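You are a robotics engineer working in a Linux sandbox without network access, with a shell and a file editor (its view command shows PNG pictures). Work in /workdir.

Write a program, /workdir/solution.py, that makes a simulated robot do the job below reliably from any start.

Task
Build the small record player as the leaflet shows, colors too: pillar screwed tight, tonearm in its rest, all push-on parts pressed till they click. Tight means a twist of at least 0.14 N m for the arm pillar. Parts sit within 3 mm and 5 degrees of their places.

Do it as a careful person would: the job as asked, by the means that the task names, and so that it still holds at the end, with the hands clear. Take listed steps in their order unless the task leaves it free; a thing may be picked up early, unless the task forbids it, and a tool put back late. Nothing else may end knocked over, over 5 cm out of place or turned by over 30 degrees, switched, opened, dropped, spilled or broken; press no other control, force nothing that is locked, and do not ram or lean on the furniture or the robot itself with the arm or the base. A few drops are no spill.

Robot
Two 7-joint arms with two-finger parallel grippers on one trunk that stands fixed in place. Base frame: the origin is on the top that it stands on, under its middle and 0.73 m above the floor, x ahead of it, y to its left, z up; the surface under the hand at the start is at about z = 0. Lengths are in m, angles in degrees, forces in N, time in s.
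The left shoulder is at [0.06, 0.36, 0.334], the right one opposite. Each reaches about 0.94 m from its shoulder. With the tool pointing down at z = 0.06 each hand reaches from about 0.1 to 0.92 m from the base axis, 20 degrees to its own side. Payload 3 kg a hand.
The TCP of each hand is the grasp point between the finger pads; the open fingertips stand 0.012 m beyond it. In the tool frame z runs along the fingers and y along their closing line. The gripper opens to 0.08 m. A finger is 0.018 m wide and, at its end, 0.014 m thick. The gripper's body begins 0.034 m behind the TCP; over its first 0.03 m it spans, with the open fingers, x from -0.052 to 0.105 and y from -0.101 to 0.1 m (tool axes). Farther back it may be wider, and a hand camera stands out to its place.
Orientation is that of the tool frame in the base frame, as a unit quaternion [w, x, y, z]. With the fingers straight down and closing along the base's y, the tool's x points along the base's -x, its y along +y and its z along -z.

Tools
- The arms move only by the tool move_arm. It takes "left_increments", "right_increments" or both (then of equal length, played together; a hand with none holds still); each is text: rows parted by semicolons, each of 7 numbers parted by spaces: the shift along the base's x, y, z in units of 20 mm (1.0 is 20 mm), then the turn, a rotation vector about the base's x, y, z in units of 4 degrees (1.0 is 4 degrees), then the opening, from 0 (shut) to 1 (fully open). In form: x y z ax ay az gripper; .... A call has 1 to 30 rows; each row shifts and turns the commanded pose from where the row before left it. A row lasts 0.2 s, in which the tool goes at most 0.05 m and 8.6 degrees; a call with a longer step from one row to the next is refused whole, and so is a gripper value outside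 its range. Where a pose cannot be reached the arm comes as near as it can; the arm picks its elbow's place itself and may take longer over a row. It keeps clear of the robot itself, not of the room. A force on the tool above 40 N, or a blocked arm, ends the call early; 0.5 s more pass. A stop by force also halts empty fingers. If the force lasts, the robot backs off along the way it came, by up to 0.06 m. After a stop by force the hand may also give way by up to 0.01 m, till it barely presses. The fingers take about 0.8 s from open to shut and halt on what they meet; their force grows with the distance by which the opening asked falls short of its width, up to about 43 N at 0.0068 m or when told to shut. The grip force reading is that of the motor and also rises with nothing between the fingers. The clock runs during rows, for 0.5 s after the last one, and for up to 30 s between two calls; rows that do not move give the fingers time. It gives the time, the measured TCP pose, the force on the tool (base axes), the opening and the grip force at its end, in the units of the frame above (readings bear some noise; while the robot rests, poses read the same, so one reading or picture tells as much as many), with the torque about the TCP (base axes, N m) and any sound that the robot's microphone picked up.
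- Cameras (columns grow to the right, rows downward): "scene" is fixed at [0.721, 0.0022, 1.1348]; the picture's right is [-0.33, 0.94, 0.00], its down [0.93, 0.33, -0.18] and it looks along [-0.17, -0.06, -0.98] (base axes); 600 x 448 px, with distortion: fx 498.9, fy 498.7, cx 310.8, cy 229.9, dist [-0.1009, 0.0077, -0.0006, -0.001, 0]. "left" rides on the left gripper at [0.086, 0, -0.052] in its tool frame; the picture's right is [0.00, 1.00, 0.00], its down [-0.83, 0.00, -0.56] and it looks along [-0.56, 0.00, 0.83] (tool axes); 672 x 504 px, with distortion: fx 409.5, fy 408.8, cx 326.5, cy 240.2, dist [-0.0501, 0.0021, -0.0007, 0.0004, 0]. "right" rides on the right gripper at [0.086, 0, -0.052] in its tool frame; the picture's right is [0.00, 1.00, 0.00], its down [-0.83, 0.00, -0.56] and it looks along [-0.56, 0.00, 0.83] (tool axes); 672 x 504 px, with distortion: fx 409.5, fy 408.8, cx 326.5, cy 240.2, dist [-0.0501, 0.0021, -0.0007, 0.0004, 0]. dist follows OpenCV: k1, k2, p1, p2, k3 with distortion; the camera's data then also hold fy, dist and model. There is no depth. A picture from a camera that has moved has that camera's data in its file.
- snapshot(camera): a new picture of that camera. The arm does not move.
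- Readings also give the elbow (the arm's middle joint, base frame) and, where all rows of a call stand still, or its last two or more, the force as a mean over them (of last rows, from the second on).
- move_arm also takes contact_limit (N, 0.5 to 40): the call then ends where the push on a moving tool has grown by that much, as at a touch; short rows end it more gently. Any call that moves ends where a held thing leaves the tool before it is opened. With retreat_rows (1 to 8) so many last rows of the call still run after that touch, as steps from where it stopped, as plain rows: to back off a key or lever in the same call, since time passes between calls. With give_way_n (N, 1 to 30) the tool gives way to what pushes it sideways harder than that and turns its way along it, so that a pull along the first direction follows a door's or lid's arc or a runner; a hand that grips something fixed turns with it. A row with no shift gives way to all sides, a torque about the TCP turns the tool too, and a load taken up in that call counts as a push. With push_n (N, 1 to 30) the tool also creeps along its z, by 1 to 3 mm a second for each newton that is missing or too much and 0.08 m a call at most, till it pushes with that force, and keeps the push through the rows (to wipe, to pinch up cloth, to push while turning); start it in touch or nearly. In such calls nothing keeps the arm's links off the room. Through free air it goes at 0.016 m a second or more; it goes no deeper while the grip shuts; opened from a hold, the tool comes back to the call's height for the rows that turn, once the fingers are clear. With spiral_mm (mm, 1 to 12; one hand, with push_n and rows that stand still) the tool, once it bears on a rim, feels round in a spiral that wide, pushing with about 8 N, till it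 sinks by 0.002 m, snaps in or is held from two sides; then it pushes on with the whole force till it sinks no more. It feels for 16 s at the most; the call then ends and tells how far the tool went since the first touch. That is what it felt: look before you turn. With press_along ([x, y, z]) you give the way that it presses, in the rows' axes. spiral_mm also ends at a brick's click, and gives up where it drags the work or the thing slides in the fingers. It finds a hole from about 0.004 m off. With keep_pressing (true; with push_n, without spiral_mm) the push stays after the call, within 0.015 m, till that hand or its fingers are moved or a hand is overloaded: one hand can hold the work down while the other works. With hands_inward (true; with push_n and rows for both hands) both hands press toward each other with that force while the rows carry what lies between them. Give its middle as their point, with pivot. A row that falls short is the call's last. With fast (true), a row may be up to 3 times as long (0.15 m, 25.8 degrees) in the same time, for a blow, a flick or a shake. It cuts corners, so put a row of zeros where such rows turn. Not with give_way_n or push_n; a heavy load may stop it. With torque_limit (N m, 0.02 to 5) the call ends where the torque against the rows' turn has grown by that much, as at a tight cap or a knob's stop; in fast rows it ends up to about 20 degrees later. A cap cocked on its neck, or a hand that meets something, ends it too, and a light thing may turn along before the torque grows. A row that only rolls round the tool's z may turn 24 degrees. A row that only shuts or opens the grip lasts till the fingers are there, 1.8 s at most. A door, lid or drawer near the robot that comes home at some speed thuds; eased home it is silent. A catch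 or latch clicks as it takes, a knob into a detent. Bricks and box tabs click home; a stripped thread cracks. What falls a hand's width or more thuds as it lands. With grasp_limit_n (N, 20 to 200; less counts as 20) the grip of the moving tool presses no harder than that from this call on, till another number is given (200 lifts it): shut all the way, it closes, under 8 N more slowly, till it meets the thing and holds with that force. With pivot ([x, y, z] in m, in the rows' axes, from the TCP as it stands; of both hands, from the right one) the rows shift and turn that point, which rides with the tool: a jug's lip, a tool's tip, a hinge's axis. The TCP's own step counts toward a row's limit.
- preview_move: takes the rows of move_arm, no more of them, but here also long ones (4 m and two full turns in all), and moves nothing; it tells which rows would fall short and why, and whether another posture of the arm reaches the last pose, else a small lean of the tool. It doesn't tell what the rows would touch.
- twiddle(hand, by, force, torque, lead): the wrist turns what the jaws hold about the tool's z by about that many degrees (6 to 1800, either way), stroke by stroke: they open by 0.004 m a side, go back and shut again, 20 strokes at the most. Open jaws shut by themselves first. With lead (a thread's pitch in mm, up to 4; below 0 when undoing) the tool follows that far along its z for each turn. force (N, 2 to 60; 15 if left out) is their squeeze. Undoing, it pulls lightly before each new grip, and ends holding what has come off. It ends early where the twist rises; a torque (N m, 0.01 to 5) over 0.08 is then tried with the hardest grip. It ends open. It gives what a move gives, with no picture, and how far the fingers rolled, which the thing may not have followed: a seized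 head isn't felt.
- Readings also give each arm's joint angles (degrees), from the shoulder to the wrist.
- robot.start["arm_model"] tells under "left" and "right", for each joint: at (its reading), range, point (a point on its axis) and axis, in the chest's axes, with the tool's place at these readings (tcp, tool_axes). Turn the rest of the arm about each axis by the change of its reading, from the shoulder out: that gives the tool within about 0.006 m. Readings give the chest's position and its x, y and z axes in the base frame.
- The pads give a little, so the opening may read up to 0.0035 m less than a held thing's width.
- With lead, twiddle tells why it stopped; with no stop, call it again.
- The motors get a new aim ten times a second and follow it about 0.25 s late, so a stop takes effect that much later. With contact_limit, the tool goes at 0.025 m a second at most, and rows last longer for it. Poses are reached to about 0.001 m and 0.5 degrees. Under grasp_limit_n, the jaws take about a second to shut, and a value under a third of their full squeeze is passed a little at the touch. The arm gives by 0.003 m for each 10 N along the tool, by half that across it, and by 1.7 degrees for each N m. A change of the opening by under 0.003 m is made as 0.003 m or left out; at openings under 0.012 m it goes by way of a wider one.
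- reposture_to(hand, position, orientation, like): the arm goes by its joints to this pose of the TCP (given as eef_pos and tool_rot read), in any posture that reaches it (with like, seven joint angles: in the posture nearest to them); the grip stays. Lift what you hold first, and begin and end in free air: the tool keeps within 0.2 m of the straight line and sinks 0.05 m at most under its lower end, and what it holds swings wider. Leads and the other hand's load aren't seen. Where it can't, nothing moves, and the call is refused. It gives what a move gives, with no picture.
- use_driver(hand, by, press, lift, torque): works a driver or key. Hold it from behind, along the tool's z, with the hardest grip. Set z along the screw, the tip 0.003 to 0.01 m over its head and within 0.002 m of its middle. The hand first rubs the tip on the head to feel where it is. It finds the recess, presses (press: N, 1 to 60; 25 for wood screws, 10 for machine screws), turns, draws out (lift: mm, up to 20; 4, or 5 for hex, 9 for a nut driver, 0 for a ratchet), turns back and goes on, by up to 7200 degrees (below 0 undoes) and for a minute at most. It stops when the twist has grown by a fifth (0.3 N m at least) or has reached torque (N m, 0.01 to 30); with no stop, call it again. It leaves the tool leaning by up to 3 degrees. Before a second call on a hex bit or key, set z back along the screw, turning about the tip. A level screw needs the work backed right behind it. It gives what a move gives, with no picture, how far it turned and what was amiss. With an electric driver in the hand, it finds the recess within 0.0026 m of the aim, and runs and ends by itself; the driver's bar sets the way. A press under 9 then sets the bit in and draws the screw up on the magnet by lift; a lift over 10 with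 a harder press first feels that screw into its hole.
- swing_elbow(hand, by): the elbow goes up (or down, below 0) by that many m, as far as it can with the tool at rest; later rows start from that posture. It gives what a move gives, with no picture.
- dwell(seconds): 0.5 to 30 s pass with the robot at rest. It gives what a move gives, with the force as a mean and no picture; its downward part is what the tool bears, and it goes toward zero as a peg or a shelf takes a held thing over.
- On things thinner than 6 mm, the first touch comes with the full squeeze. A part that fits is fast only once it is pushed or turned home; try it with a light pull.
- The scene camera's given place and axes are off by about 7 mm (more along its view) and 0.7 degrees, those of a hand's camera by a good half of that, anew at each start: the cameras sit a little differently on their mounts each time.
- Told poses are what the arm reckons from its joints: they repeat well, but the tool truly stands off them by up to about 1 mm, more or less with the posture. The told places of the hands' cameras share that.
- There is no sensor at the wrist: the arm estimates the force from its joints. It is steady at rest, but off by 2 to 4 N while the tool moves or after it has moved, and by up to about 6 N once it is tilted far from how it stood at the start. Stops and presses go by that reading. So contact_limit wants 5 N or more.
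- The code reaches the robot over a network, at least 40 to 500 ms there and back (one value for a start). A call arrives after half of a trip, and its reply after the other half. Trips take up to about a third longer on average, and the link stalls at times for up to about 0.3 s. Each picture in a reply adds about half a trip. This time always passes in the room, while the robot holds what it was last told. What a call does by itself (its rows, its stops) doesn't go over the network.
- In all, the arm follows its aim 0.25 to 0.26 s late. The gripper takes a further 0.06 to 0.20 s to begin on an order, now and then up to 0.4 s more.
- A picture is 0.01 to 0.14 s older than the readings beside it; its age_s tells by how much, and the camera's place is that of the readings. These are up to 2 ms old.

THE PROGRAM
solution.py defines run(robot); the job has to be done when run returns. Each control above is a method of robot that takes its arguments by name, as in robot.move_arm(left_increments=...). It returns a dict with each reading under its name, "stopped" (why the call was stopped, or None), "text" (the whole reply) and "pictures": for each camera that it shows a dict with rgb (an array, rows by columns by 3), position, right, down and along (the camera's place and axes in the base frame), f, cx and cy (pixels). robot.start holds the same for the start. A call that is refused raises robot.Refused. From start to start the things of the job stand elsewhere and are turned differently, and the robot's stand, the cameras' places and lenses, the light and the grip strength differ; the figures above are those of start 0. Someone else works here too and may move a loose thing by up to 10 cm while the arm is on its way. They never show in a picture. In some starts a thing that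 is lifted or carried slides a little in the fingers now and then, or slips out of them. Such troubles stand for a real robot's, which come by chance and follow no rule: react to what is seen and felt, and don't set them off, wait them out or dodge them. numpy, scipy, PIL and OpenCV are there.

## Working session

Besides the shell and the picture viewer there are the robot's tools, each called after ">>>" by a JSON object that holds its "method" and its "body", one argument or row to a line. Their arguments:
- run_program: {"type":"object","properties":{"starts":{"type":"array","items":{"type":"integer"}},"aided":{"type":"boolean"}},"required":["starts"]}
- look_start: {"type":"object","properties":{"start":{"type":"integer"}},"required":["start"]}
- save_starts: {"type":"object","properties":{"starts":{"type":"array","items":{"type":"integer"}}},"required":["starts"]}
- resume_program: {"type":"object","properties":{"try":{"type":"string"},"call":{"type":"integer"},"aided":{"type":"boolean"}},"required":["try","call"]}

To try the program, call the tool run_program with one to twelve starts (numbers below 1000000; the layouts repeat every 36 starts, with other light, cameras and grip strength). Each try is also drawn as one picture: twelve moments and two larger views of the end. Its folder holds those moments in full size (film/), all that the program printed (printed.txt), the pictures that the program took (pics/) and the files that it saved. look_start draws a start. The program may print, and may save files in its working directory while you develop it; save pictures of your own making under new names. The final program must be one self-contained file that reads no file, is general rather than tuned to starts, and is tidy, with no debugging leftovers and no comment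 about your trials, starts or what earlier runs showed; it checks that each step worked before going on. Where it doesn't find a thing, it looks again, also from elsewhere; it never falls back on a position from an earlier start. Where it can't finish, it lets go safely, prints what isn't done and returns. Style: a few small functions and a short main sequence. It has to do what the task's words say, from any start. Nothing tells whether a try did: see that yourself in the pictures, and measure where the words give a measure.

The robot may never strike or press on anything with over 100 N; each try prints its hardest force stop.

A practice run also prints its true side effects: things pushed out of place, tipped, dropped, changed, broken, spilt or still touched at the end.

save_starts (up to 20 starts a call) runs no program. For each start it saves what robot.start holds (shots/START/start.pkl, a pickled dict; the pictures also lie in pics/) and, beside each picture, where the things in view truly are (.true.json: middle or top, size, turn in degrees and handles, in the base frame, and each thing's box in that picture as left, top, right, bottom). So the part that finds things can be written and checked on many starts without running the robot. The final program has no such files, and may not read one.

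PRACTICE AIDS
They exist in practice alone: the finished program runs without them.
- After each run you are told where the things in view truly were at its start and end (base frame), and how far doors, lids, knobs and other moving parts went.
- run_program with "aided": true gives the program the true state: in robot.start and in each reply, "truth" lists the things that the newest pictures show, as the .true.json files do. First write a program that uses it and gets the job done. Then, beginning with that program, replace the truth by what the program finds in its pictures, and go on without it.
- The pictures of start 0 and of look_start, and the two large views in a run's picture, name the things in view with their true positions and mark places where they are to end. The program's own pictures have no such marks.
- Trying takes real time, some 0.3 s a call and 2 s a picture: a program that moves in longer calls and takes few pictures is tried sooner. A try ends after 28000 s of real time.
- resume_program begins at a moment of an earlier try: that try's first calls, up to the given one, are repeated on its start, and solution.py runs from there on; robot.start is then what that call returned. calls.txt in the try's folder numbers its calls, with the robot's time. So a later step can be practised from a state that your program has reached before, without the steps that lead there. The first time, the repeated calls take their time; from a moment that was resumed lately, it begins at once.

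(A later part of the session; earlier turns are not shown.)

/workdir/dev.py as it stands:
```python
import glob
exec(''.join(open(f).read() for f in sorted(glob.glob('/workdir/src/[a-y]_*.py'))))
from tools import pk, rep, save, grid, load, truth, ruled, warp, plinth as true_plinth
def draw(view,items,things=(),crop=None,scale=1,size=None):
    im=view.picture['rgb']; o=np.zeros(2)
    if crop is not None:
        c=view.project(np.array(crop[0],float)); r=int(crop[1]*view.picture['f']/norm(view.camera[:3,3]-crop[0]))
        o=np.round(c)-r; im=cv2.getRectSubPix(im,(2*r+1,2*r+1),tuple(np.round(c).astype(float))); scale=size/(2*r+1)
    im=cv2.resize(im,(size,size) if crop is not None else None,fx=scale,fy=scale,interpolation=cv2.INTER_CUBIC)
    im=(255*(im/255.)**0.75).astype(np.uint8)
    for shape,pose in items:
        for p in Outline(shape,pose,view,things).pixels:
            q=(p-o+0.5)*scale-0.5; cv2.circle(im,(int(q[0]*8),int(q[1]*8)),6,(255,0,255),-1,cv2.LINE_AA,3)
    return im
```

```bash
cd /workdir && cat src/f_* src/g_*
```

```text
# ---------------------------------------------------------------- finding things

CLEAR = 1.25


def materials_at(views, points, things=()):
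    """How much of each material the views show at these points; near views count most."""
    total, weight = np.zeros((len(points), len(NAMES)), np.float32), np.zeros(len(points), np.float32)
    for view, some in itertools.product(views, np.array_split(np.arange(len(points)), 1 + len(points) // 30000)):
        seen = some[view.shows(points[some], things)]
        share = (300 / norm(points[seen] - view.camera[:3, 3], axis=1)) ** 3
        total[seen] += view.materials(view.tones_at(points[seen]), slice(None)) * share[:, None]
        weight[seen] += share
    return total / (weight[:, None] + 1e-3)


def overhead(views, heights, things=()):
    """A map of each material, as the views show it at these heights."""
    points = np.dstack([GRID, np.broadcast_to(heights, GRID.shape[:2])]).reshape(-1, 3)
    return dict(zip(NAMES, materials_at(views, points, things).T.reshape(-1, *GRID.shape[:2])))


def clutter_heights(views, suspect, things):
    """How high things that are not known may stand in the suspect cells: as far up as no view shows the table."""
    heights = np.zeros(GRID.shape[:2], np.float32)
    for level in range(6, 110, 12):
        shares = materials_at(views, np.insert(GRID[suspect], 2, level, axis=1), things)
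        suspect[suspect] = shares[:, :3].sum(1) < 0.12
        suspect = cv2.morphologyEx(suspect.astype(np.uint8), cv2.MORPH_OPEN, disc(4 if level < 10 else 2)) > 0
        heights[suspect] = level + 12
    return heights


def rectangle(seen, inner, outer, yaws):
    """The pose of the inner rectangle (two corners) that stands out most from the outer one in a map."""
    found, steps = [], np.arange(-450, 451, CELL)
    for yaw in yaws:
        local = np.dstack(np.meshgrid(steps, steps, indexing="ij")) @ spin(z=yaw)[:2, :2]
        within, around = (((local > low) & (local < high)).all(-1) for low, high in (inner, outer))
        contrast = cv2.filter2D(seen, -1, within / within.sum() - (around & ~within) / (around & ~within).sum(),
                                borderType=cv2.BORDER_CONSTANT)
        found.append((contrast.max(), shift(*GRID.reshape(-1, 2)[contrast.argmax()]) @ spin(z=yaw)))
    return max(found, key=first)


def rough_plinth(views, where=1):
    """How clearly the plinth stands out by its colour, and about where."""
    seen = overhead(views, 45)
    clear, pose = rectangle((seen["teal"] + seen["mat"]) * where, ((-100, -170), (100, 170)), ((-135, -205), (135, 205)), range(-45, 46, 3))
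    return clear, shift(z=45.1) @ pose


def rough_leaflet(views, plinth):
    """How clearly the foot of the leaflet stands out behind the plinth, and about where."""
    seen = overhead(views, 0)
    paper = (seen["white"] + seen["cream"]) * (GRID[..., 0] < plinth[0, 3] - 100)
    return rectangle(paper, ((-40, -210), (0, 210)), ((-40, -240), (25, 240)), range(-24, 25, 2))


def best_views(views, place, things, count=4):
    """The nearest views that show the place."""
    around = place + 6 * BALL * (1, 1, -1)
    merit = [view.shows(around, things).mean() ** 2 / norm(view.camera[:3, 3] - place) for view in views]
    return [views[k] for k in np.argsort(merit)[::-1][:count] if merit[k] > 0.2 * max(merit)]


def colour_fit(shape, pose, views, things, steps=np.zeros((1, 3)), count=300):
    """For each shift of the pose, how much of the skin that faces the cameras has its own colour in the pictures.

    Chrome counts only where it mirrors what is above."""
    coloured = np.flatnonzero(shape.colours != "")[:count]
    points, normals = apply(pose, shape.skin[coloured, 0]), shape.skin[coloured, 1] @ pose[:3, :3].T
    own, total, weight = np.array([NAMES.index(name) for name in shape.colours[coloured]]), 0, 1e-6
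    for view in views:
        sight = unit(view.camera[:3, 3] - points)
        share = (sight * normals).sum(1)
        seen = (share > 0.1) & ((own != NAMES.index("chrome")) | (2 * share * normals[:, 2] - sight[:, 2] > 0.3))
        seen[seen] = view.shows(points[seen], [(shape, pose), *things])
        tones = sample(view.tones, view.project(points[seen]) + view.drift(points.mean(0), steps))
        total, weight = total + view.materials(tones, own[seen]) @ share[seen], weight + share[seen].sum()
    return total / weight


def edge_fit(shape, pose, views, things, steps=np.zeros((1, 3)), play=0.4):
    """For each shift of the pose, how much of the shape's outline the pictures bear out within so many mm."""
    found, whole, middle = 0, 20, apply(pose, shape.middle)
    for view in views:
        outline = Outline(shape, pose, view, things)
        pixels, aside = outline.pixels + view.drift(middle, steps), outline.normal * play * 410 / norm(view.camera[:3, 3] - middle)
        match = np.max([view.along(sample(view.edges, pixels + k * aside), outline.normal)[0] for k in (-1, 0, 1)], 0)
        found, whole = found + (match * np.abs(match)) @ outline.weight, whole + outline.weight.sum()
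    return found / whole


def bore_fit(part, pose, views, things):
    """From -1 to 1: whether the ends that the pictures show are open or closed as the part's are."""
    ring = np.array([(np.cos(angle), np.sin(angle), 0) for angle in np.radians(range(0, 360, 45))])
    total, weight, radius = 0, 0.3, max(part.bores)
    for bore, height, outward in zip(part.bores, (0, part.top), (-1, 1)):
        points = apply(pose, np.vstack([ring * (radius + 2.3), ring * radius * 0.3, ring * radius * 0.7]) + UP * height)
        for view in views if radius else ():
            share = max(0, outward * pose[:3, 2] @ unit(view.camera[:3, 3] - points[0]) - 0.25) * view.shows(points, things).all()
            outer, inner = np.split(view.tones_at(points)[:, 2], [len(ring)])
            darkness = np.clip((np.median(outer) - np.sort(inner)[:4].mean() - 0.25) / 0.15, -1, 1)
            total, weight = total + share * darkness * (1 if bore else -1), weight + share
    return total / weight


def footing(heights):
    """The lowest and the highest that the floor of this height map may be in each cell."""
    return np.dstack([cv2.erode(heights, disc(2)), cv2.dilate(heights, disc(1))])


def wobble(shape, pose, floor):
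    """By how many mm the pose falls short of resting on the floor: sunk into it, afloat or about to tip."""
    points = apply(pose, shape.corners)
    least, most = points[:, 2] - floor[cells(points)].T
    slopes = np.array(list(itertools.product(np.linspace(-0.5, 0.5, 11), repeat=2)))
    return max(-least.min(), (most - slopes @ (points - apply(pose, shape.centres[0]))[:, :2].T).min(1).max())


def merit(part, pose, views, things):
    fits = edge_fit(part.shape, pose, views, things) + 0.6 * colour_fit(part.shape, pose, views, things)
    return fits[0] + 0.12 * bore_fit(part, pose, views, things) + 0.04 * pose[2, 2]


def stances(part, tilts):
    """The turns with these tilts in which the part looks different."""
    step = int(np.clip(330 / part.shape.reach, 4, 24))
    return [spin(z=yaw) @ spin(y=tilt) for tilt in tilts
            for yaw in range(0, 360, step if not part.round else 360 if tilt % 180 == 0 else 45 if tilt % 150 < 30 else step)]


def variations(part, pose):
    """Turns near that of the pose, also end for end and rolled."""
    lean = min(12, 200 / part.shape.reach)
    return [frame(turn=turn_of(pose)) @ spin(x * lean, y * lean) @ spin(x=flip) @ spin(z=roll) for x in (-1, 0, 1) for y in (-1, 0, 1)
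            for flip in (0, 180)[:len(part.lies)] for roll in range(0, 180, 45 if part.name == "arm rest" else 180)]


def guess(part, turn, place, views, floor):
    """The best (fit, pose) of the part, turned like that, at rest near the place."""
    shape, span = part.shape, 16 if part.top > 50 else 10
    steps = np.array([(x, y, 0) for x, y in itertools.product(np.arange(-span, span + 1, 2.0), repeat=2) if np.hypot(x, y) <= span])
    pose = shift(*place) @ turn @ shift(*-shape.centres[0])
    points = apply(pose, shape.corners) + steps[:, None]
    steps[:, 2] = (floor[cells(points)][..., 0] - points[..., 2]).max(1)
    pose, steps = shift(z=np.median(steps[:, 2])) @ pose, steps - UP * np.median(steps[:, 2])
    fits = edge_fit(shape, pose, views, (), steps, 0.7) + 0.6 * colour_fit(shape, pose, views, (), steps, 80)
    pose = shift(*steps[fits.argmax()]) @ pose
    return fits.max() + 0.12 * bore_fit(part, pose, views, ()), pose


def levelled(part, pose):
    """The nearest pose in which the part can lie on a level floor."""
    lean = min((tilt - tilt_of(pose) for tilt in part.lies), key=abs)
    return nudged(pose, np.r_[0, 0, 0, lean * unit(np.cross(UP, pose[:3, 2] + (1e-6, 0, 0)))], apply(pose, part.shape.centres[0]))


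def polished(part, pose, views, things, floor):
    """The best (merit, pose) near this pose: lying level or, where the floor is uneven, also leaning."""
    def fitted(start, rise, tilt):
        found = refine(part.shape, start, views, things, (2, 2, rise, tilt, tilt, 8), (3, 2, 1.5, 1.2))
        return merit(part, found, views, things) - 0.07 * np.clip(wobble(part.shape, found, floor) - 1, 0, 4) - 0.005 * tilt, found

    uneven = np.ptp(floor[cells(apply(pose, part.shape.corners))]) > 2
    return max([fitted(levelled(part, pose), 0.7, 2 if part.name == "arm rest" else 0.02)]
               + ([fitted(pose, 1.5, 8)] if uneven else []), key=first)


def examine(part, place, views, things, floor, known=None):
    """The best (merit, pose) of the part with its first solid near the place; likely turns are tried first."""
    def best_of(turns, near):
        guesses = sorted((guess(part, turn, near, views[:3], floor) for turn in turns), key=first, reverse=True)
        return max([best] + [polished(part, pose, views, things, floor) for fit, pose in guesses[:3] if fit > 0.3], key=first)

    views, best, lean = best_views(views, place, things), (0, None), min(25, 500 / part.shape.reach)
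    uneven = np.ptp(floor[cells(place + (part.shape.reach + 8) * BALL)]) > 2
    if views and known is not None:
        best = polished(part, known, views, things, floor)
    groups = [variations(part, known) if known is not None else [], stances(part, [tilt for tilt in part.lies if tilt % 180 == 0]),
              stances(part, [tilt for tilt in part.lies if tilt % 180]),
              stances(part, {180 - abs(180 - abs(tilt + way * lean)) for tilt in part.lies for way in (-1, 1) if uneven})]
    for turns in groups if views else ():
        best = best_of(turns, place) if best[0] < CLEAR else best
    return best_of(variations(part, best[1]), apply(best[1], part.shape.centres[0])) if 0.35 < best[0] < CLEAR else best


def first(pair):
    return pair[0]


def peaks(part, seen, likely, count):
    """The cells of an overhead map where a patch like the part's first solid stands out from the ground."""
    shape, radius = part.shape, int(np.sqrt(np.prod(np.sort(np.ptp(part.shape.solids[0][1], axis=0))[1:]) / 4) / CELL)
    centre, reach = shape.centres[0], shape.radii[0]
    colours = np.where(np.isin(shape.colours, ("", "chrome")), "steel", shape.colours)[norm(shape.skin[:, 0] - centre, axis=1) < reach + 1]
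    inner, ring = disc(radius) / disc(radius).sum(), disc(int(reach / CELL) + 8) - np.pad(disc(int(reach / CELL) + 3), 5)
    own = sum(np.sqrt(np.abs(cv2.filter2D(seen[name], -1, inner)) * (colours == name).mean()) for name in set(colours))
    contrast = own ** 2 * cv2.filter2D(sum(seen[name] for name in NAMES[:GROUNDS]), -1, ring / ring.sum()) ** 2 * likely
    tops = np.argwhere((contrast == cv2.dilate(contrast, disc(radius + 2))) & (contrast > np.clip(contrast.max(), 0.2, 1) / 4))
    return sorted(map(tuple, tops), key=lambda cell: -contrast[cell])[:count]


def cover(shape, pose):
    """A map of the cells under the shape."""
    corners = np.transpose(cells(apply(pose, shape.corners)))[:, ::-1].astype(np.int32)
    return cv2.fillConvexPoly(np.zeros(GRID.shape[:2], np.uint8), cv2.convexHull(corners), 1) > 0


def identify(parts, views, things, floor, seen, likely, least, earlier):
    """Gives poses to the parts that the views show, to the clearest first; earlier poses compete too.

    A find counts less in unlikely cells, and where the part has been sought in vain."""
    def trust(part, fit, pose):
        centre = apply(pose, part.shape.centres[0])
        fit *= likely[cells(centre)]
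        return (fit > least) * fit * 0.8 ** sum(norm(place - centre) < 60 for place in part.sought)

    tried = {(part, None): found for part, found in earlier.items()}
    for count, enough in ((1, CLEAR), (2, 1.1), (4, 0.95), (12, 0)):
        for part in (part for part in parts if part.pose is None):
            for cell in peaks(part, seen, likely, count):
                if (part, cell) not in tried:
                    tried[part, cell] = examine(part, np.r_[GRID[cell], floor[cell][0] + 10], views, things, floor)
        finds = [(part, fit, pose) for (part, _), (fit, pose) in tried.items() if fit > least]
        for part, fit, pose in sorted(finds, key=lambda find: -trust(*find)):
            if part.pose is None and trust(part, fit, pose) > enough:
                part.pose, part.fit, likely = pose, fit, likely * ~cover(part.shape, pose)


# ---------------------------------------------------------------- the work place

class Bench:
    """The two arms and what is known of the table."""

    def __init__(self, robot):
        self.arms = [Arm(robot, name) for name in ("left", "right")]
        self.poses, self.clutter = {}, np.full(GRID.shape[:2], 110, np.float32)

    def things(self, but=None):
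        return [*self.poses.items(), *((part.shape, part.pose) for part in KIT if part.pose is not None and part is not but)]

    def terrain(self, but=None, share=1):
        clutter = self.clutter if share == 1 else share * cv2.erode(self.clutter, disc(3))
        return Terrain(np.maximum(relief(self.things(but)), clutter))

    def park(self, arm):
        pose = aim((330, 620 * arm.side, 350))
        if norm(arm.tool - pose) > 20:
            arm.travel(pose, self.terrain())

    def other(self, arm):
        return self.arms[1 - self.arms.index(arm)]

    def use(self, arm):
        """Gets the other arm out of this one's way."""
        self.park(self.other(arm))
        return arm

    def place(self, shape, pose):
        self.poses[shape] = pose
        for part in KIT:
            part.pose = self.poses[PLINTH] @ part.seat if part.built else part.pose

    def refit(self, shape, views, held, but=None):
        """Updates the pose of the plinth or the jig from close pictures, if they show enough of it."""
        others = [thing for thing in self.things(but) if thing[0] is not shape] + held
        if sum(Outline(shape, self.poses[shape], view, others).weight.sum() for view in views) < 80:
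            return
        pose = refine(shape, self.poses[shape], views, others, (2, 2, 0.01, 0.01, 0.01, 1), (10, 6, 3, 2, 1.5, 1.2))
        if edge_fit(shape, pose, views, others)[0] < 0.25:
            raise Trouble("the plinth or the jig is not where it was")
        self.place(shape, pose)

    def overview(self, x, y):
        """A picture of each hand from high up; the hand that is farther over on the other's side goes first."""
        for arm in sorted(self.arms, key=lambda arm: arm.tool[1, 3] * arm.side):
            arm.grip = 80
            arm.travel(aim((x, y * arm.side, 420), 0, 30), self.terrain())
        return [arm.look() for arm in self.arms]

    def tours(self, centre):
        """Pictures of the middle and both ends of the board from all sides."""
        views, terrain = [], self.terrain()
        for arm in self.arms[::-1]:
            views += self.use(arm).tour(centre, terrain, (0, 22, 0, 22)) + arm.tour(centre + (0, 330 * arm.side, 10), terrain)
        return views

    def fitted_plinth(self, pose, views, lenses=()):
        """The best (fit, pose) of the plinth near a rough pose."""
        built = [(part.shape, pose @ part.seat) for part in KIT if part.built]
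        for windows in ((12, 8, 5, 3, 2), (3, 2, 1.5, 1), (1.5, 1)):
            pose = refine(PLINTH, pose, views, built, (10, 10, 0.3, 0.01, 0.01, 2), windows, lenses)
        return edge_fit(PLINTH, pose, views, built)[0], pose

    def balance(self, views):
        """Learns each camera's colour cast from the board."""
        points = apply(self.poses[PLINTH], BOARD.skin[BOARD.skin[:, 1, 2] > 0.9, 0])
        for arm in self.arms:
            tones = np.vstack([view.tones_at(points[view.shows(points, self.things()[:1])]) for view in views if view.lens is arm.lens])
            arm.lens.cast = np.r_[np.median(tones[:, :2], 0) - (0.16, -0.18), np.percentile(tones[:, 2], 70)]

    def first_survey(self):
        """Finds the plinth, the board and the jig that go with it, the leaflet and the parts, and gets to know the cameras."""
        for x, y in ((430, 260), (500, 200), (380, 330)):
            views = self.overview(x, y)
            clear, plinth = rough_plinth(views)
            if clear > 0.25:
                self.place(PLINTH, plinth)
                self.balance(views)
                clear, self.poses[LEAFLET] = rough_leaflet(views, plinth)
            if clear > 0.4:
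                break
        else:
            raise Trouble("the plinth or the leaflet is not to be seen")
        views += self.tours(np.r_[plinth[:2, 3], 220])
        _, plinth = self.fitted_plinth(plinth, views, [arm.lens for arm in self.arms])
        leaflet = refine(LEAFLET, self.poses[LEAFLET], views, [(PLINTH, plinth)], (8, 8, 0.01, 0.01, 0.01, 2), (10, 6, 3, 2))
        self.poses = {PLINTH: plinth, LEAFLET: leaflet, BOARD: plinth, JIG: plinth @ shift(-119, 319, -22)}
        self.balance(views)
        self.take_stock(views)

    def survey(self):
        """Looks the whole table over again, from somewhere else than before."""
        views = self.overview(430, 260) + self.tours(np.r_[self.poses[BOARD][:2, 3] + RANDOM.uniform(-45, 45, 2), 220])
        poses = self.poses[PLINTH], rough_plinth(views, cover(BOARD, self.poses[BOARD]))[1]
        self.place(PLINTH, max((self.fitted_plinth(pose, views) for pose in poses), key=first)[1])
        self.take_stock(views)

    def take_stock(self, views):
        """Finds the loose parts that are not clearly where they were, and what else stands about."""
        earlier = {part: examine(part, part.centre, views, self.things(part), self.floor(part), part.pose)
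                   for part in KIT if part.pose is not None and not part.built}
        for part, (fit, pose) in earlier.items():
            part.fit, part.pose = fit, pose if fit > 1 else None
        self.search(KIT, views, 0.6, earlier)
        unknown = (cv2.dilate(relief(self.things()), disc(3)) == 0) & ~self.beyond()
        self.clutter = cv2.dilate(clutter_heights(views, unknown, list(self.poses.items())), disc(4))

    def beyond(self):
        """The cells past the front edge of the board, which is also that of the table."""
        return GRID[..., 0] > self.poses[BOARD][0, 3] + 203

    def floor(self, but=None):
        heights = relief([thing for thing in self.things(but) if thing[0] is not LEAFLET])
        for hole, radius in ((self.poses[JIG], 4), (self.poses[PLINTH] @ SOCKET, 4), (self.poses[PLINTH] @ WELL, 17)):
            heights[(norm(GRID - hole[:2, 3], axis=-1) < radius) & (heights < hole[2, 3] + 1)] -= 13
        return footing(heights)

    def search(self, parts, views, least, earlier):
        """Looks for these parts all over the pictures."""
        things, floor = self.things(), self.floor()
        seen = overhead(views, floor[..., 1] + 14, things)
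        taken = relief([(part.shape, part.pose) for part in KIT if part.pose is not None]) > 0
        seen["board"] = np.maximum(seen["board"], (self.beyond() | taken) * (1 - seen["wood"]))
        near = (np.abs(GRID - self.poses[BOARD][:2, 3] + (35, 0)) < (275, 640)).all(-1)
        allowed = near & (cv2.erode(relief([(LEAFLET, self.poses[LEAFLET])]), disc(2)) == 0)
        identify(parts, views, things, floor, seen, allowed * (1 - 0.25 * taken), least, earlier)
```

```bash
cd /workdir && cat src/h_*; cat rp.py; cat lg; cat sm
```

```text
# ---------------------------------------------------------------- choosing a grasp

Grasp = collections.namedtuple("Grasp", "tool width worth")
Plan = collections.namedtuple("Plan", "arm grasp opening goal host")
TIPS = [(7, 0, 12), (-7, 0, 12), (9.4, 0, 9.5), (-9.4, 0, 9.5)]


def hold_length(tool, low, high):
    """How much of the part's axis, between two heights, lies between the pads of a tool given in the part's frame."""
    x, _, z = apply(inv(tool), np.arange(low + 0.25, high, 0.5)[:, None] * UP).T
    return 0.5 * ((np.abs(x) < 8.5) & (z > -6) & (z < 11)).sum()


def fits_hand(part, tool, width):
    """Whether the part keeps off the palm, and nothing wider than that meets the pads."""
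    x, y, z = apply(inv(tool), part.shape.corners).T
    return z.min() > -31 and not ((np.abs(x) < 11.5) & (z < 13) & (np.abs(y) > width / 2 + 0.6)).any()


def ease(terrain, tool, width):
    """What the room round the open hand and its lean are worth."""
    room = terrain.hand_room(tool, width + 7) if tool[2, 2] < -0.15 else -2
    return 2 * np.log2(1 + room) - max(0, 125 - tilt_of(tool)) / 6 if room >= 0 else -np.inf


def opening_for(terrain, tool, width, most):
    """How far the fingers open round a thing that wide: as the room allows, by at most so much more than its width."""
    return min(width + 7 + max(0, terrain.finger_room(tool, width + 7)), width + most, 80)


def top_grasps(part):
    """Grasps along the part's axis, as it is built in with; the fingertips stay well above what it is pressed onto."""
    width, low, high = part.waist
    lowest = low + (min(4.9, (high - low) * 0.35) if part.pressed else 1.9)
    tools = [shift(aside, 0, tip + 12) @ DOWN for tip in np.arange(lowest, high - 4.5, 1.5)
             for aside in ((0,) if part.top > 50 or not part.round else (0, -3.5, 3.5))]
    return [Grasp(spin(z=yaw) @ tool, width, hold_length(tool, low, high) / 2 - abs(tool[0, 3]) * 1.5)
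            for tool in tools if fits_hand(part, tool, width) for yaw in range(0, 360, 15 if part.round else 180)]


def side_grasps(part, terrain, girth, tilt):
    """For each way the fingers can come at a girth, the best grasp with which the part can be set down at that tilt."""
    (width, low, high), rise, grasps = girth, part.pose[2, :3], []
    level = np.degrees(np.arctan2(rise[1], rise[0]))
    yaws = range(0, 360, 15) if abs(rise[2]) > 0.7 else [side + roll for side in (0, 180) for roll in (-26, -17, -8, 0, 8, 17, 26)]
    for slant in (slant for slant in range(-180, 180, 6) if abs(abs(slant) - tilt) < 80):
        turn = spin(y=-tilt if slant > 0 else tilt)
        ground = apply(turn, part.shape.corners)[:, 2].min() if tilt else low
        tools = [shift(aside, 0, height) @ DOWN @ spin(y=slant) @ shift(z=-3)
                 for aside in range(-8, 9, 2) for height in np.linspace(low - 5, high + 6, 20)]
        held = [(min(hold_length(tool, low, high), 14) / 2 + 0.05 * (tool[2, 3] - abs(tool[0, 3])) - 4 * (width < 10), tool) for tool in tools
                if apply(turn @ tool, TIPS)[:, 2].min() > ground + 1.6 and hold_length(tool, low, high) >= min(5, (high - low) * 0.35)
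                and fits_hand(part, tool, width)]
        for yaw in yaws if held else ():
            turned = [Grasp(spin(z=level + yaw) @ tool, width, worth) for worth, tool in held[::1 + len(held) // 40]]
            grasps.append(max(turned, key=lambda grasp: grasp.worth + ease(terrain, part.pose @ grasp.tool, width)))
    return [grasp for grasp in grasps if part.round or fits_hand(part, grasp.tool, width)]


def pinches(part):
    """Grasps from above, across a solid of the part from any side, in which it neither turns nor squeezes out."""
    def between(tool, beyond=0):
        x, y, z = apply(inv(tool), part.shape.points).T
        return np.r_[0, y[(np.abs(x) < 9.4 + beyond) & (z < 11 + beyond)]]

    axis = part.pose[:2, 2 if 45 < tilt_of(part.pose) < 135 else 0]
    centres = apply(part.pose, [corners.mean(0) for _, corners in part.shape.solids if np.ptp(corners[:, 2]) > 3])
    for centre, yaw, lean, aside, rise in itertools.product(centres, range(0, 360, 15), (-20, 0, 20), (-5, 0, 5), (6, 8.5)):
        tool = inv(part.pose) @ aim(centre, yaw + np.degrees(np.arctan2(axis[1], axis[0])), lean) @ shift(aside, 0, -rise)
        y = between(tool)
        width, tool = np.ptp(y), tool @ shift(y=(y.max() + y.min()) / 2)
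        if (len(y) > 20 and width < 66 and fits_hand(part, tool, width) and np.ptp(between(tool, 3.5)) < width + 1
                and min(np.ptp(between(tool @ spin(z=turn))) for turn in (-12, 12)) > width - 0.3):
            yield Grasp(tool, width, 3 - abs(aside) / 3 - width / 7 - rise / 3)


def free_spots(bench, part):
    """Level places, clear of pins, holes and other things, where the part can be set down."""
    edge = part.waist[0] / 2 + 12
    rim = [(x * (100 - edge), y, 0) for x in (-1, 1) for y in range(-135, 136, 45)]
    rim += [(x, y * (170 - edge), 0) for x in (-45, 0, 45) for y in (-1, 1)]
    spots = [*apply(bench.poses[PLINTH], [spot for spot in rim if norm(spot - WELL[:3, 3]) > 25 + edge]),
             *apply(bench.poses[BOARD], [(x, y, -36) for x in (-70, -20, 30, 80, 130) for y in (-350, -300, -250, 250, 300, 350)])]
    heights = np.maximum(relief(bench.things(part)), bench.clutter)
    return [spot for spot in spots if norm(spot - part.centre) > 30
            and norm(GRID[heights > spot[2] + 2] - spot[:2], axis=1).min() > part.shape.reach + 10]


def seats(bench, part):
    """Goals (pose, host, cost) on the part's seat; a loose part may be let go a little above it."""
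    return [(shift(z=drop) @ bench.poses[PLINTH] @ part.seat @ spin(z=yaw), PLINTH, 3 * drop ** 0.5)
            for drop in ((0,) if part.pressed else (0, 3, 6, 9))
            for yaw in range(0, 360, 15 if part.round else 180 if part.name == "arm rest" else 360)]


def beds(bench, part, tilt, spots, terrain, grasp):
    """Goals where the part stands or lies at that tilt; where it lies, best with room for a hand to lean far over its top."""
    if part.name == "arm rest" and tilt == 0:
        return [(bench.poses[JIG] @ shift(z=-12) @ spin(z=yaw), JIG, 0) for yaw in range(0, 360, 10)]
    turn = spin(y=tilt) @ spin(z=-np.degrees(np.arctan2(grasp.tool[1, 2], grasp.tool[0, 2]))) @ shift(*-part.shape.middle)
    turn = shift(z=-apply(turn, part.shape.corners)[:, 2].min()) @ turn
    return [(shift(*spot) @ spin(z=yaw) @ turn, None,
             sum(12 for lean in (36, 64) if tilt > 45 and terrain.room(apply(aim(spot + UP * 8, yaw, lean), terrain.BODY)) < 8))
            for spot in RANDOM.permutation(spots)[:16] for yaw in range(0, 360, 30)]


def best_plan(bench, part, grasps, goals_of, terrain, whim):
    """The best plan that an arm can carry out, with so much of chance in the choice; or None."""
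    known, plans, highest = {}, [], bench.terrain(part)

    def once(tool, what, find):
        key = (tool[:3] * (50, 50, 50, 2)).round().astype(int).tobytes(), what
        known[key] = known[key] if key in known else find()
        return known[key]

    def reached(arm, tool):
        return once(tool, arm, lambda: arm.reaching(tool, highest, 80, 2.5) is not None)

    def best_for(grasp, start):
        arms, ranked = [arm for arm in bench.arms if reached(arm, start)], []
        for goal, host, cost in goals_of(grasp) if arms else ():
            end = goal @ grasp.tool
            value = once(end, grasp.width, lambda: ease(terrain, end, grasp.width) + RANDOM.normal(0, whim)) - cost
            value -= norm(end[:2, 3] - start[:2, 3]) / 150 + norm(end[:3, :3] - start[:3, :3]) / 3
            ranked += [(value - norm([start[:3, 3], end[:3, 3]] - arm.anchors[0], axis=1).sum() / 150, Plan(arm, grasp, 0, goal, host))
                       for arm in arms if value > -np.inf]
        return next((pair for pair in sorted(ranked, key=first, reverse=True)[:40] if reached(pair[1].arm, pair[1].goal @ grasp.tool)), None)

    takings = [(grasp.worth + ease(terrain, part.pose @ grasp.tool, grasp.width) + RANDOM.normal(0, whim), grasp) for grasp in grasps]
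    for taking, grasp in sorted((pair for pair in takings if pair[0] > -np.inf), key=first, reverse=True)[:250]:
        found = best_for(grasp, part.pose @ grasp.tool) if len(plans) < 40 else None
        plans += [(taking + found[0], found[1])] if found else []
    if plans:
        plan = max(plans, key=first)[1]
        return plan._replace(opening=opening_for(terrain, part.pose @ plan.grasp.tool, plan.grasp.width, 15))


def plan_to_move(bench, part, terrain, whim):
    """How to stand the part up or, failing that, to lay it down where it is easier to take.

    A round part may be let go a little short of level; it settles by itself."""
    spots, now = free_spots(bench, part), round(tilt_of(levelled(part, part.pose)))
    for tilt in (lie + short for lie in part.lies for short in ((0, 13) if part.round else (0,)) if lie + short <= now):
        grasps = [grasp for girth in part.girths for grasp in side_grasps(part, terrain, girth, tilt)]
        grasps += pinches(part) if tilt == now else []
        plan = best_plan(bench, part, grasps, lambda grasp: beds(bench, part, tilt, spots, terrain, grasp), terrain, whim)
        if plan:
            return plan


def plan_for(bench, part, whim=0, seating=True):
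    """How to build the part in or else to move it; if need be, hoping that unknown things are lower than they might be."""
    goals, grasps = seats(bench, part), top_grasps(part) if seating and tilt_of(part.pose) < 40 else []
    for terrain in (bench.terrain(part, share) for share in (1, 0.8, 0.6, 0.4)):
        plan = best_plan(bench, part, grasps, lambda grasp: goals, terrain, whim) or plan_to_move(bench, part, terrain, whim)
        if plan:
            return plan
"""replay helpers for runs with the debug layer"""
from dev import *
import pickle,glob,sys,time
np.set_printoptions(suppress=True,precision=2,linewidth=190)
K={p.name:p for p in KIT}; SH=dict(PLINTH=PLINTH,BOARD=BOARD,JIG=JIG,LEAFLET=LEAFLET)
class Rob:
    Refused=RuntimeError
class Run:
    def __init__(s,name):
        s.dir=glob.glob('/workdir/runs/%s*'%name)[0]; s.start=int(s.dir.split('start')[-1])
        r=Rob(); r.start=load(s.start%36); s.b=Bench(r); s.at(0)
    def at(s,call):
        fs=sorted(glob.glob(s.dir+'/s[0-9]*.pkl')); f=([f for f in fs if int(f.split('/')[-1][1:5])<=call] or fs[:1])[-1]
        d=pickle.load(open(f,'rb')); b=s.b; b.poses={SH[k]:v for k,v in d['poses'].items()}; b.clutter=d['clutter'].astype(np.float32)
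        for p in KIT: p.pose,p.built=d['parts'][p.name]
        for a in b.arms: a.lens.error,a.lens.cast=d['lens'][a.name]
        for a,e in zip(b.arms,getattr(s,'fix',())): a.lens.error=e.copy()
        s.d=d; return b
    def recal(s):
        b=s.at(58); far=s.views(*[n for n in s.numbers() if n<=58]); P=b.poses[PLINTH]
        for w in ((3,2,1.5,1),(1.5,1)): P=refine(PLINTH,P,far,(),(10,10,.3,.01,.01,2),w,[a.lens for a in b.arms])
        s.fix=[a.lens.error.copy() for a in b.arms]
    def view(s,n):
        p=pickle.load(open(s.dir+'/v%04d.pkl'%n,'rb')); p['rgb']=cv2.imdecode(p['rgb'],1)
        v=View(p,s.b.arms[p['hand']=='right'].lens,p['opening']); v.truth=p['truth']; v.number=n; return v
    def views(s,*ns): return [s.view(n) for n in ns]
    def numbers(s): return [int(f[-8:-4]) for f in sorted(glob.glob(s.dir+'/v[0-9]*.pkl'))]
def pz(P): return "None" if P is None else "%s t%.0f y%.0f" % (P[:3, 3], tilt_of(P), np.degrees(np.arctan2(P[1, 0], P[0, 0])))
def hmap(b,p,c,R=170,s=3,but=True):
    H=np.maximum(relief(b.things(p if but else None)),b.clutter); i,j=cells(np.array(c)); n=R//2
    H=np.pad(H,n)[i:i+2*n,j:j+2*n]; im=cv2.applyColorMap(np.clip(H*2.3,0,255).astype(np.uint8),cv2.COLORMAP_TURBO)[...,::-1]
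    im=cv2.resize(im,None,fx=s,fy=s,interpolation=cv2.INTER_NEAREST); cv2.circle(im,(n*s,n*s),4,(255,255,255),1)
    for a in range(10,2*n,15):
        for d in range(10,2*n,15): cv2.putText(im,'%d'%H[a,d],(d*s-8,a*s+4),0,.35,(255,255,255),1)
    return im
def ortho(V,c,z,things=(),R=170,s=3):
    n=R//2; g=np.dstack(np.meshgrid(*[np.arange(2*n*s)*2/s-R]*2,indexing='ij'))+c[:2]; P=np.insert(g,2,z,axis=2)
    return [sample(v.picture['rgb'],v.project(P)) for v in V]
#!/bin/bash
# lg RUN_start [section regex]: condensed log
f=$(ls -d /workdir/runs/$1* | head -1)/log.txt
awk -v pat="$2" '/^====/{on=($0~pat)} (pat==""||on)' $f | grep -v -E "^tour|POSTURE|^fitted_pl" | sed -E 's/; the commanded pose.*//; s/ \((left|right) hand\)//; s/the force on the tool changed by as much as was asked/CONTACT/; s/the (left|right) tool went since the first touch/went/; s/, .press_along.: \[0, 0, -1\]//; s/contact_limit/cl/; s/ +/ /g; s/\[ /[/g; s/ \]/]/g; s/ \([0-9]s\)//; s/stopped in row/row/' | cut -c1-${W:-260}
#!/bin/bash
for d in runs/$1_start*; do echo $d $(tail -1 $d/log.txt); grep -h -E "PRINT|FAILED|REFUSED|passed its|leant" $d/log.txt | sed -E 's/.*(passed its limit at [0-9]+ N).*/\1/; s/did not get where it was sent.*held thing left.*/lost it/' | cut -c1-110 | sort | uniq -c; done
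```

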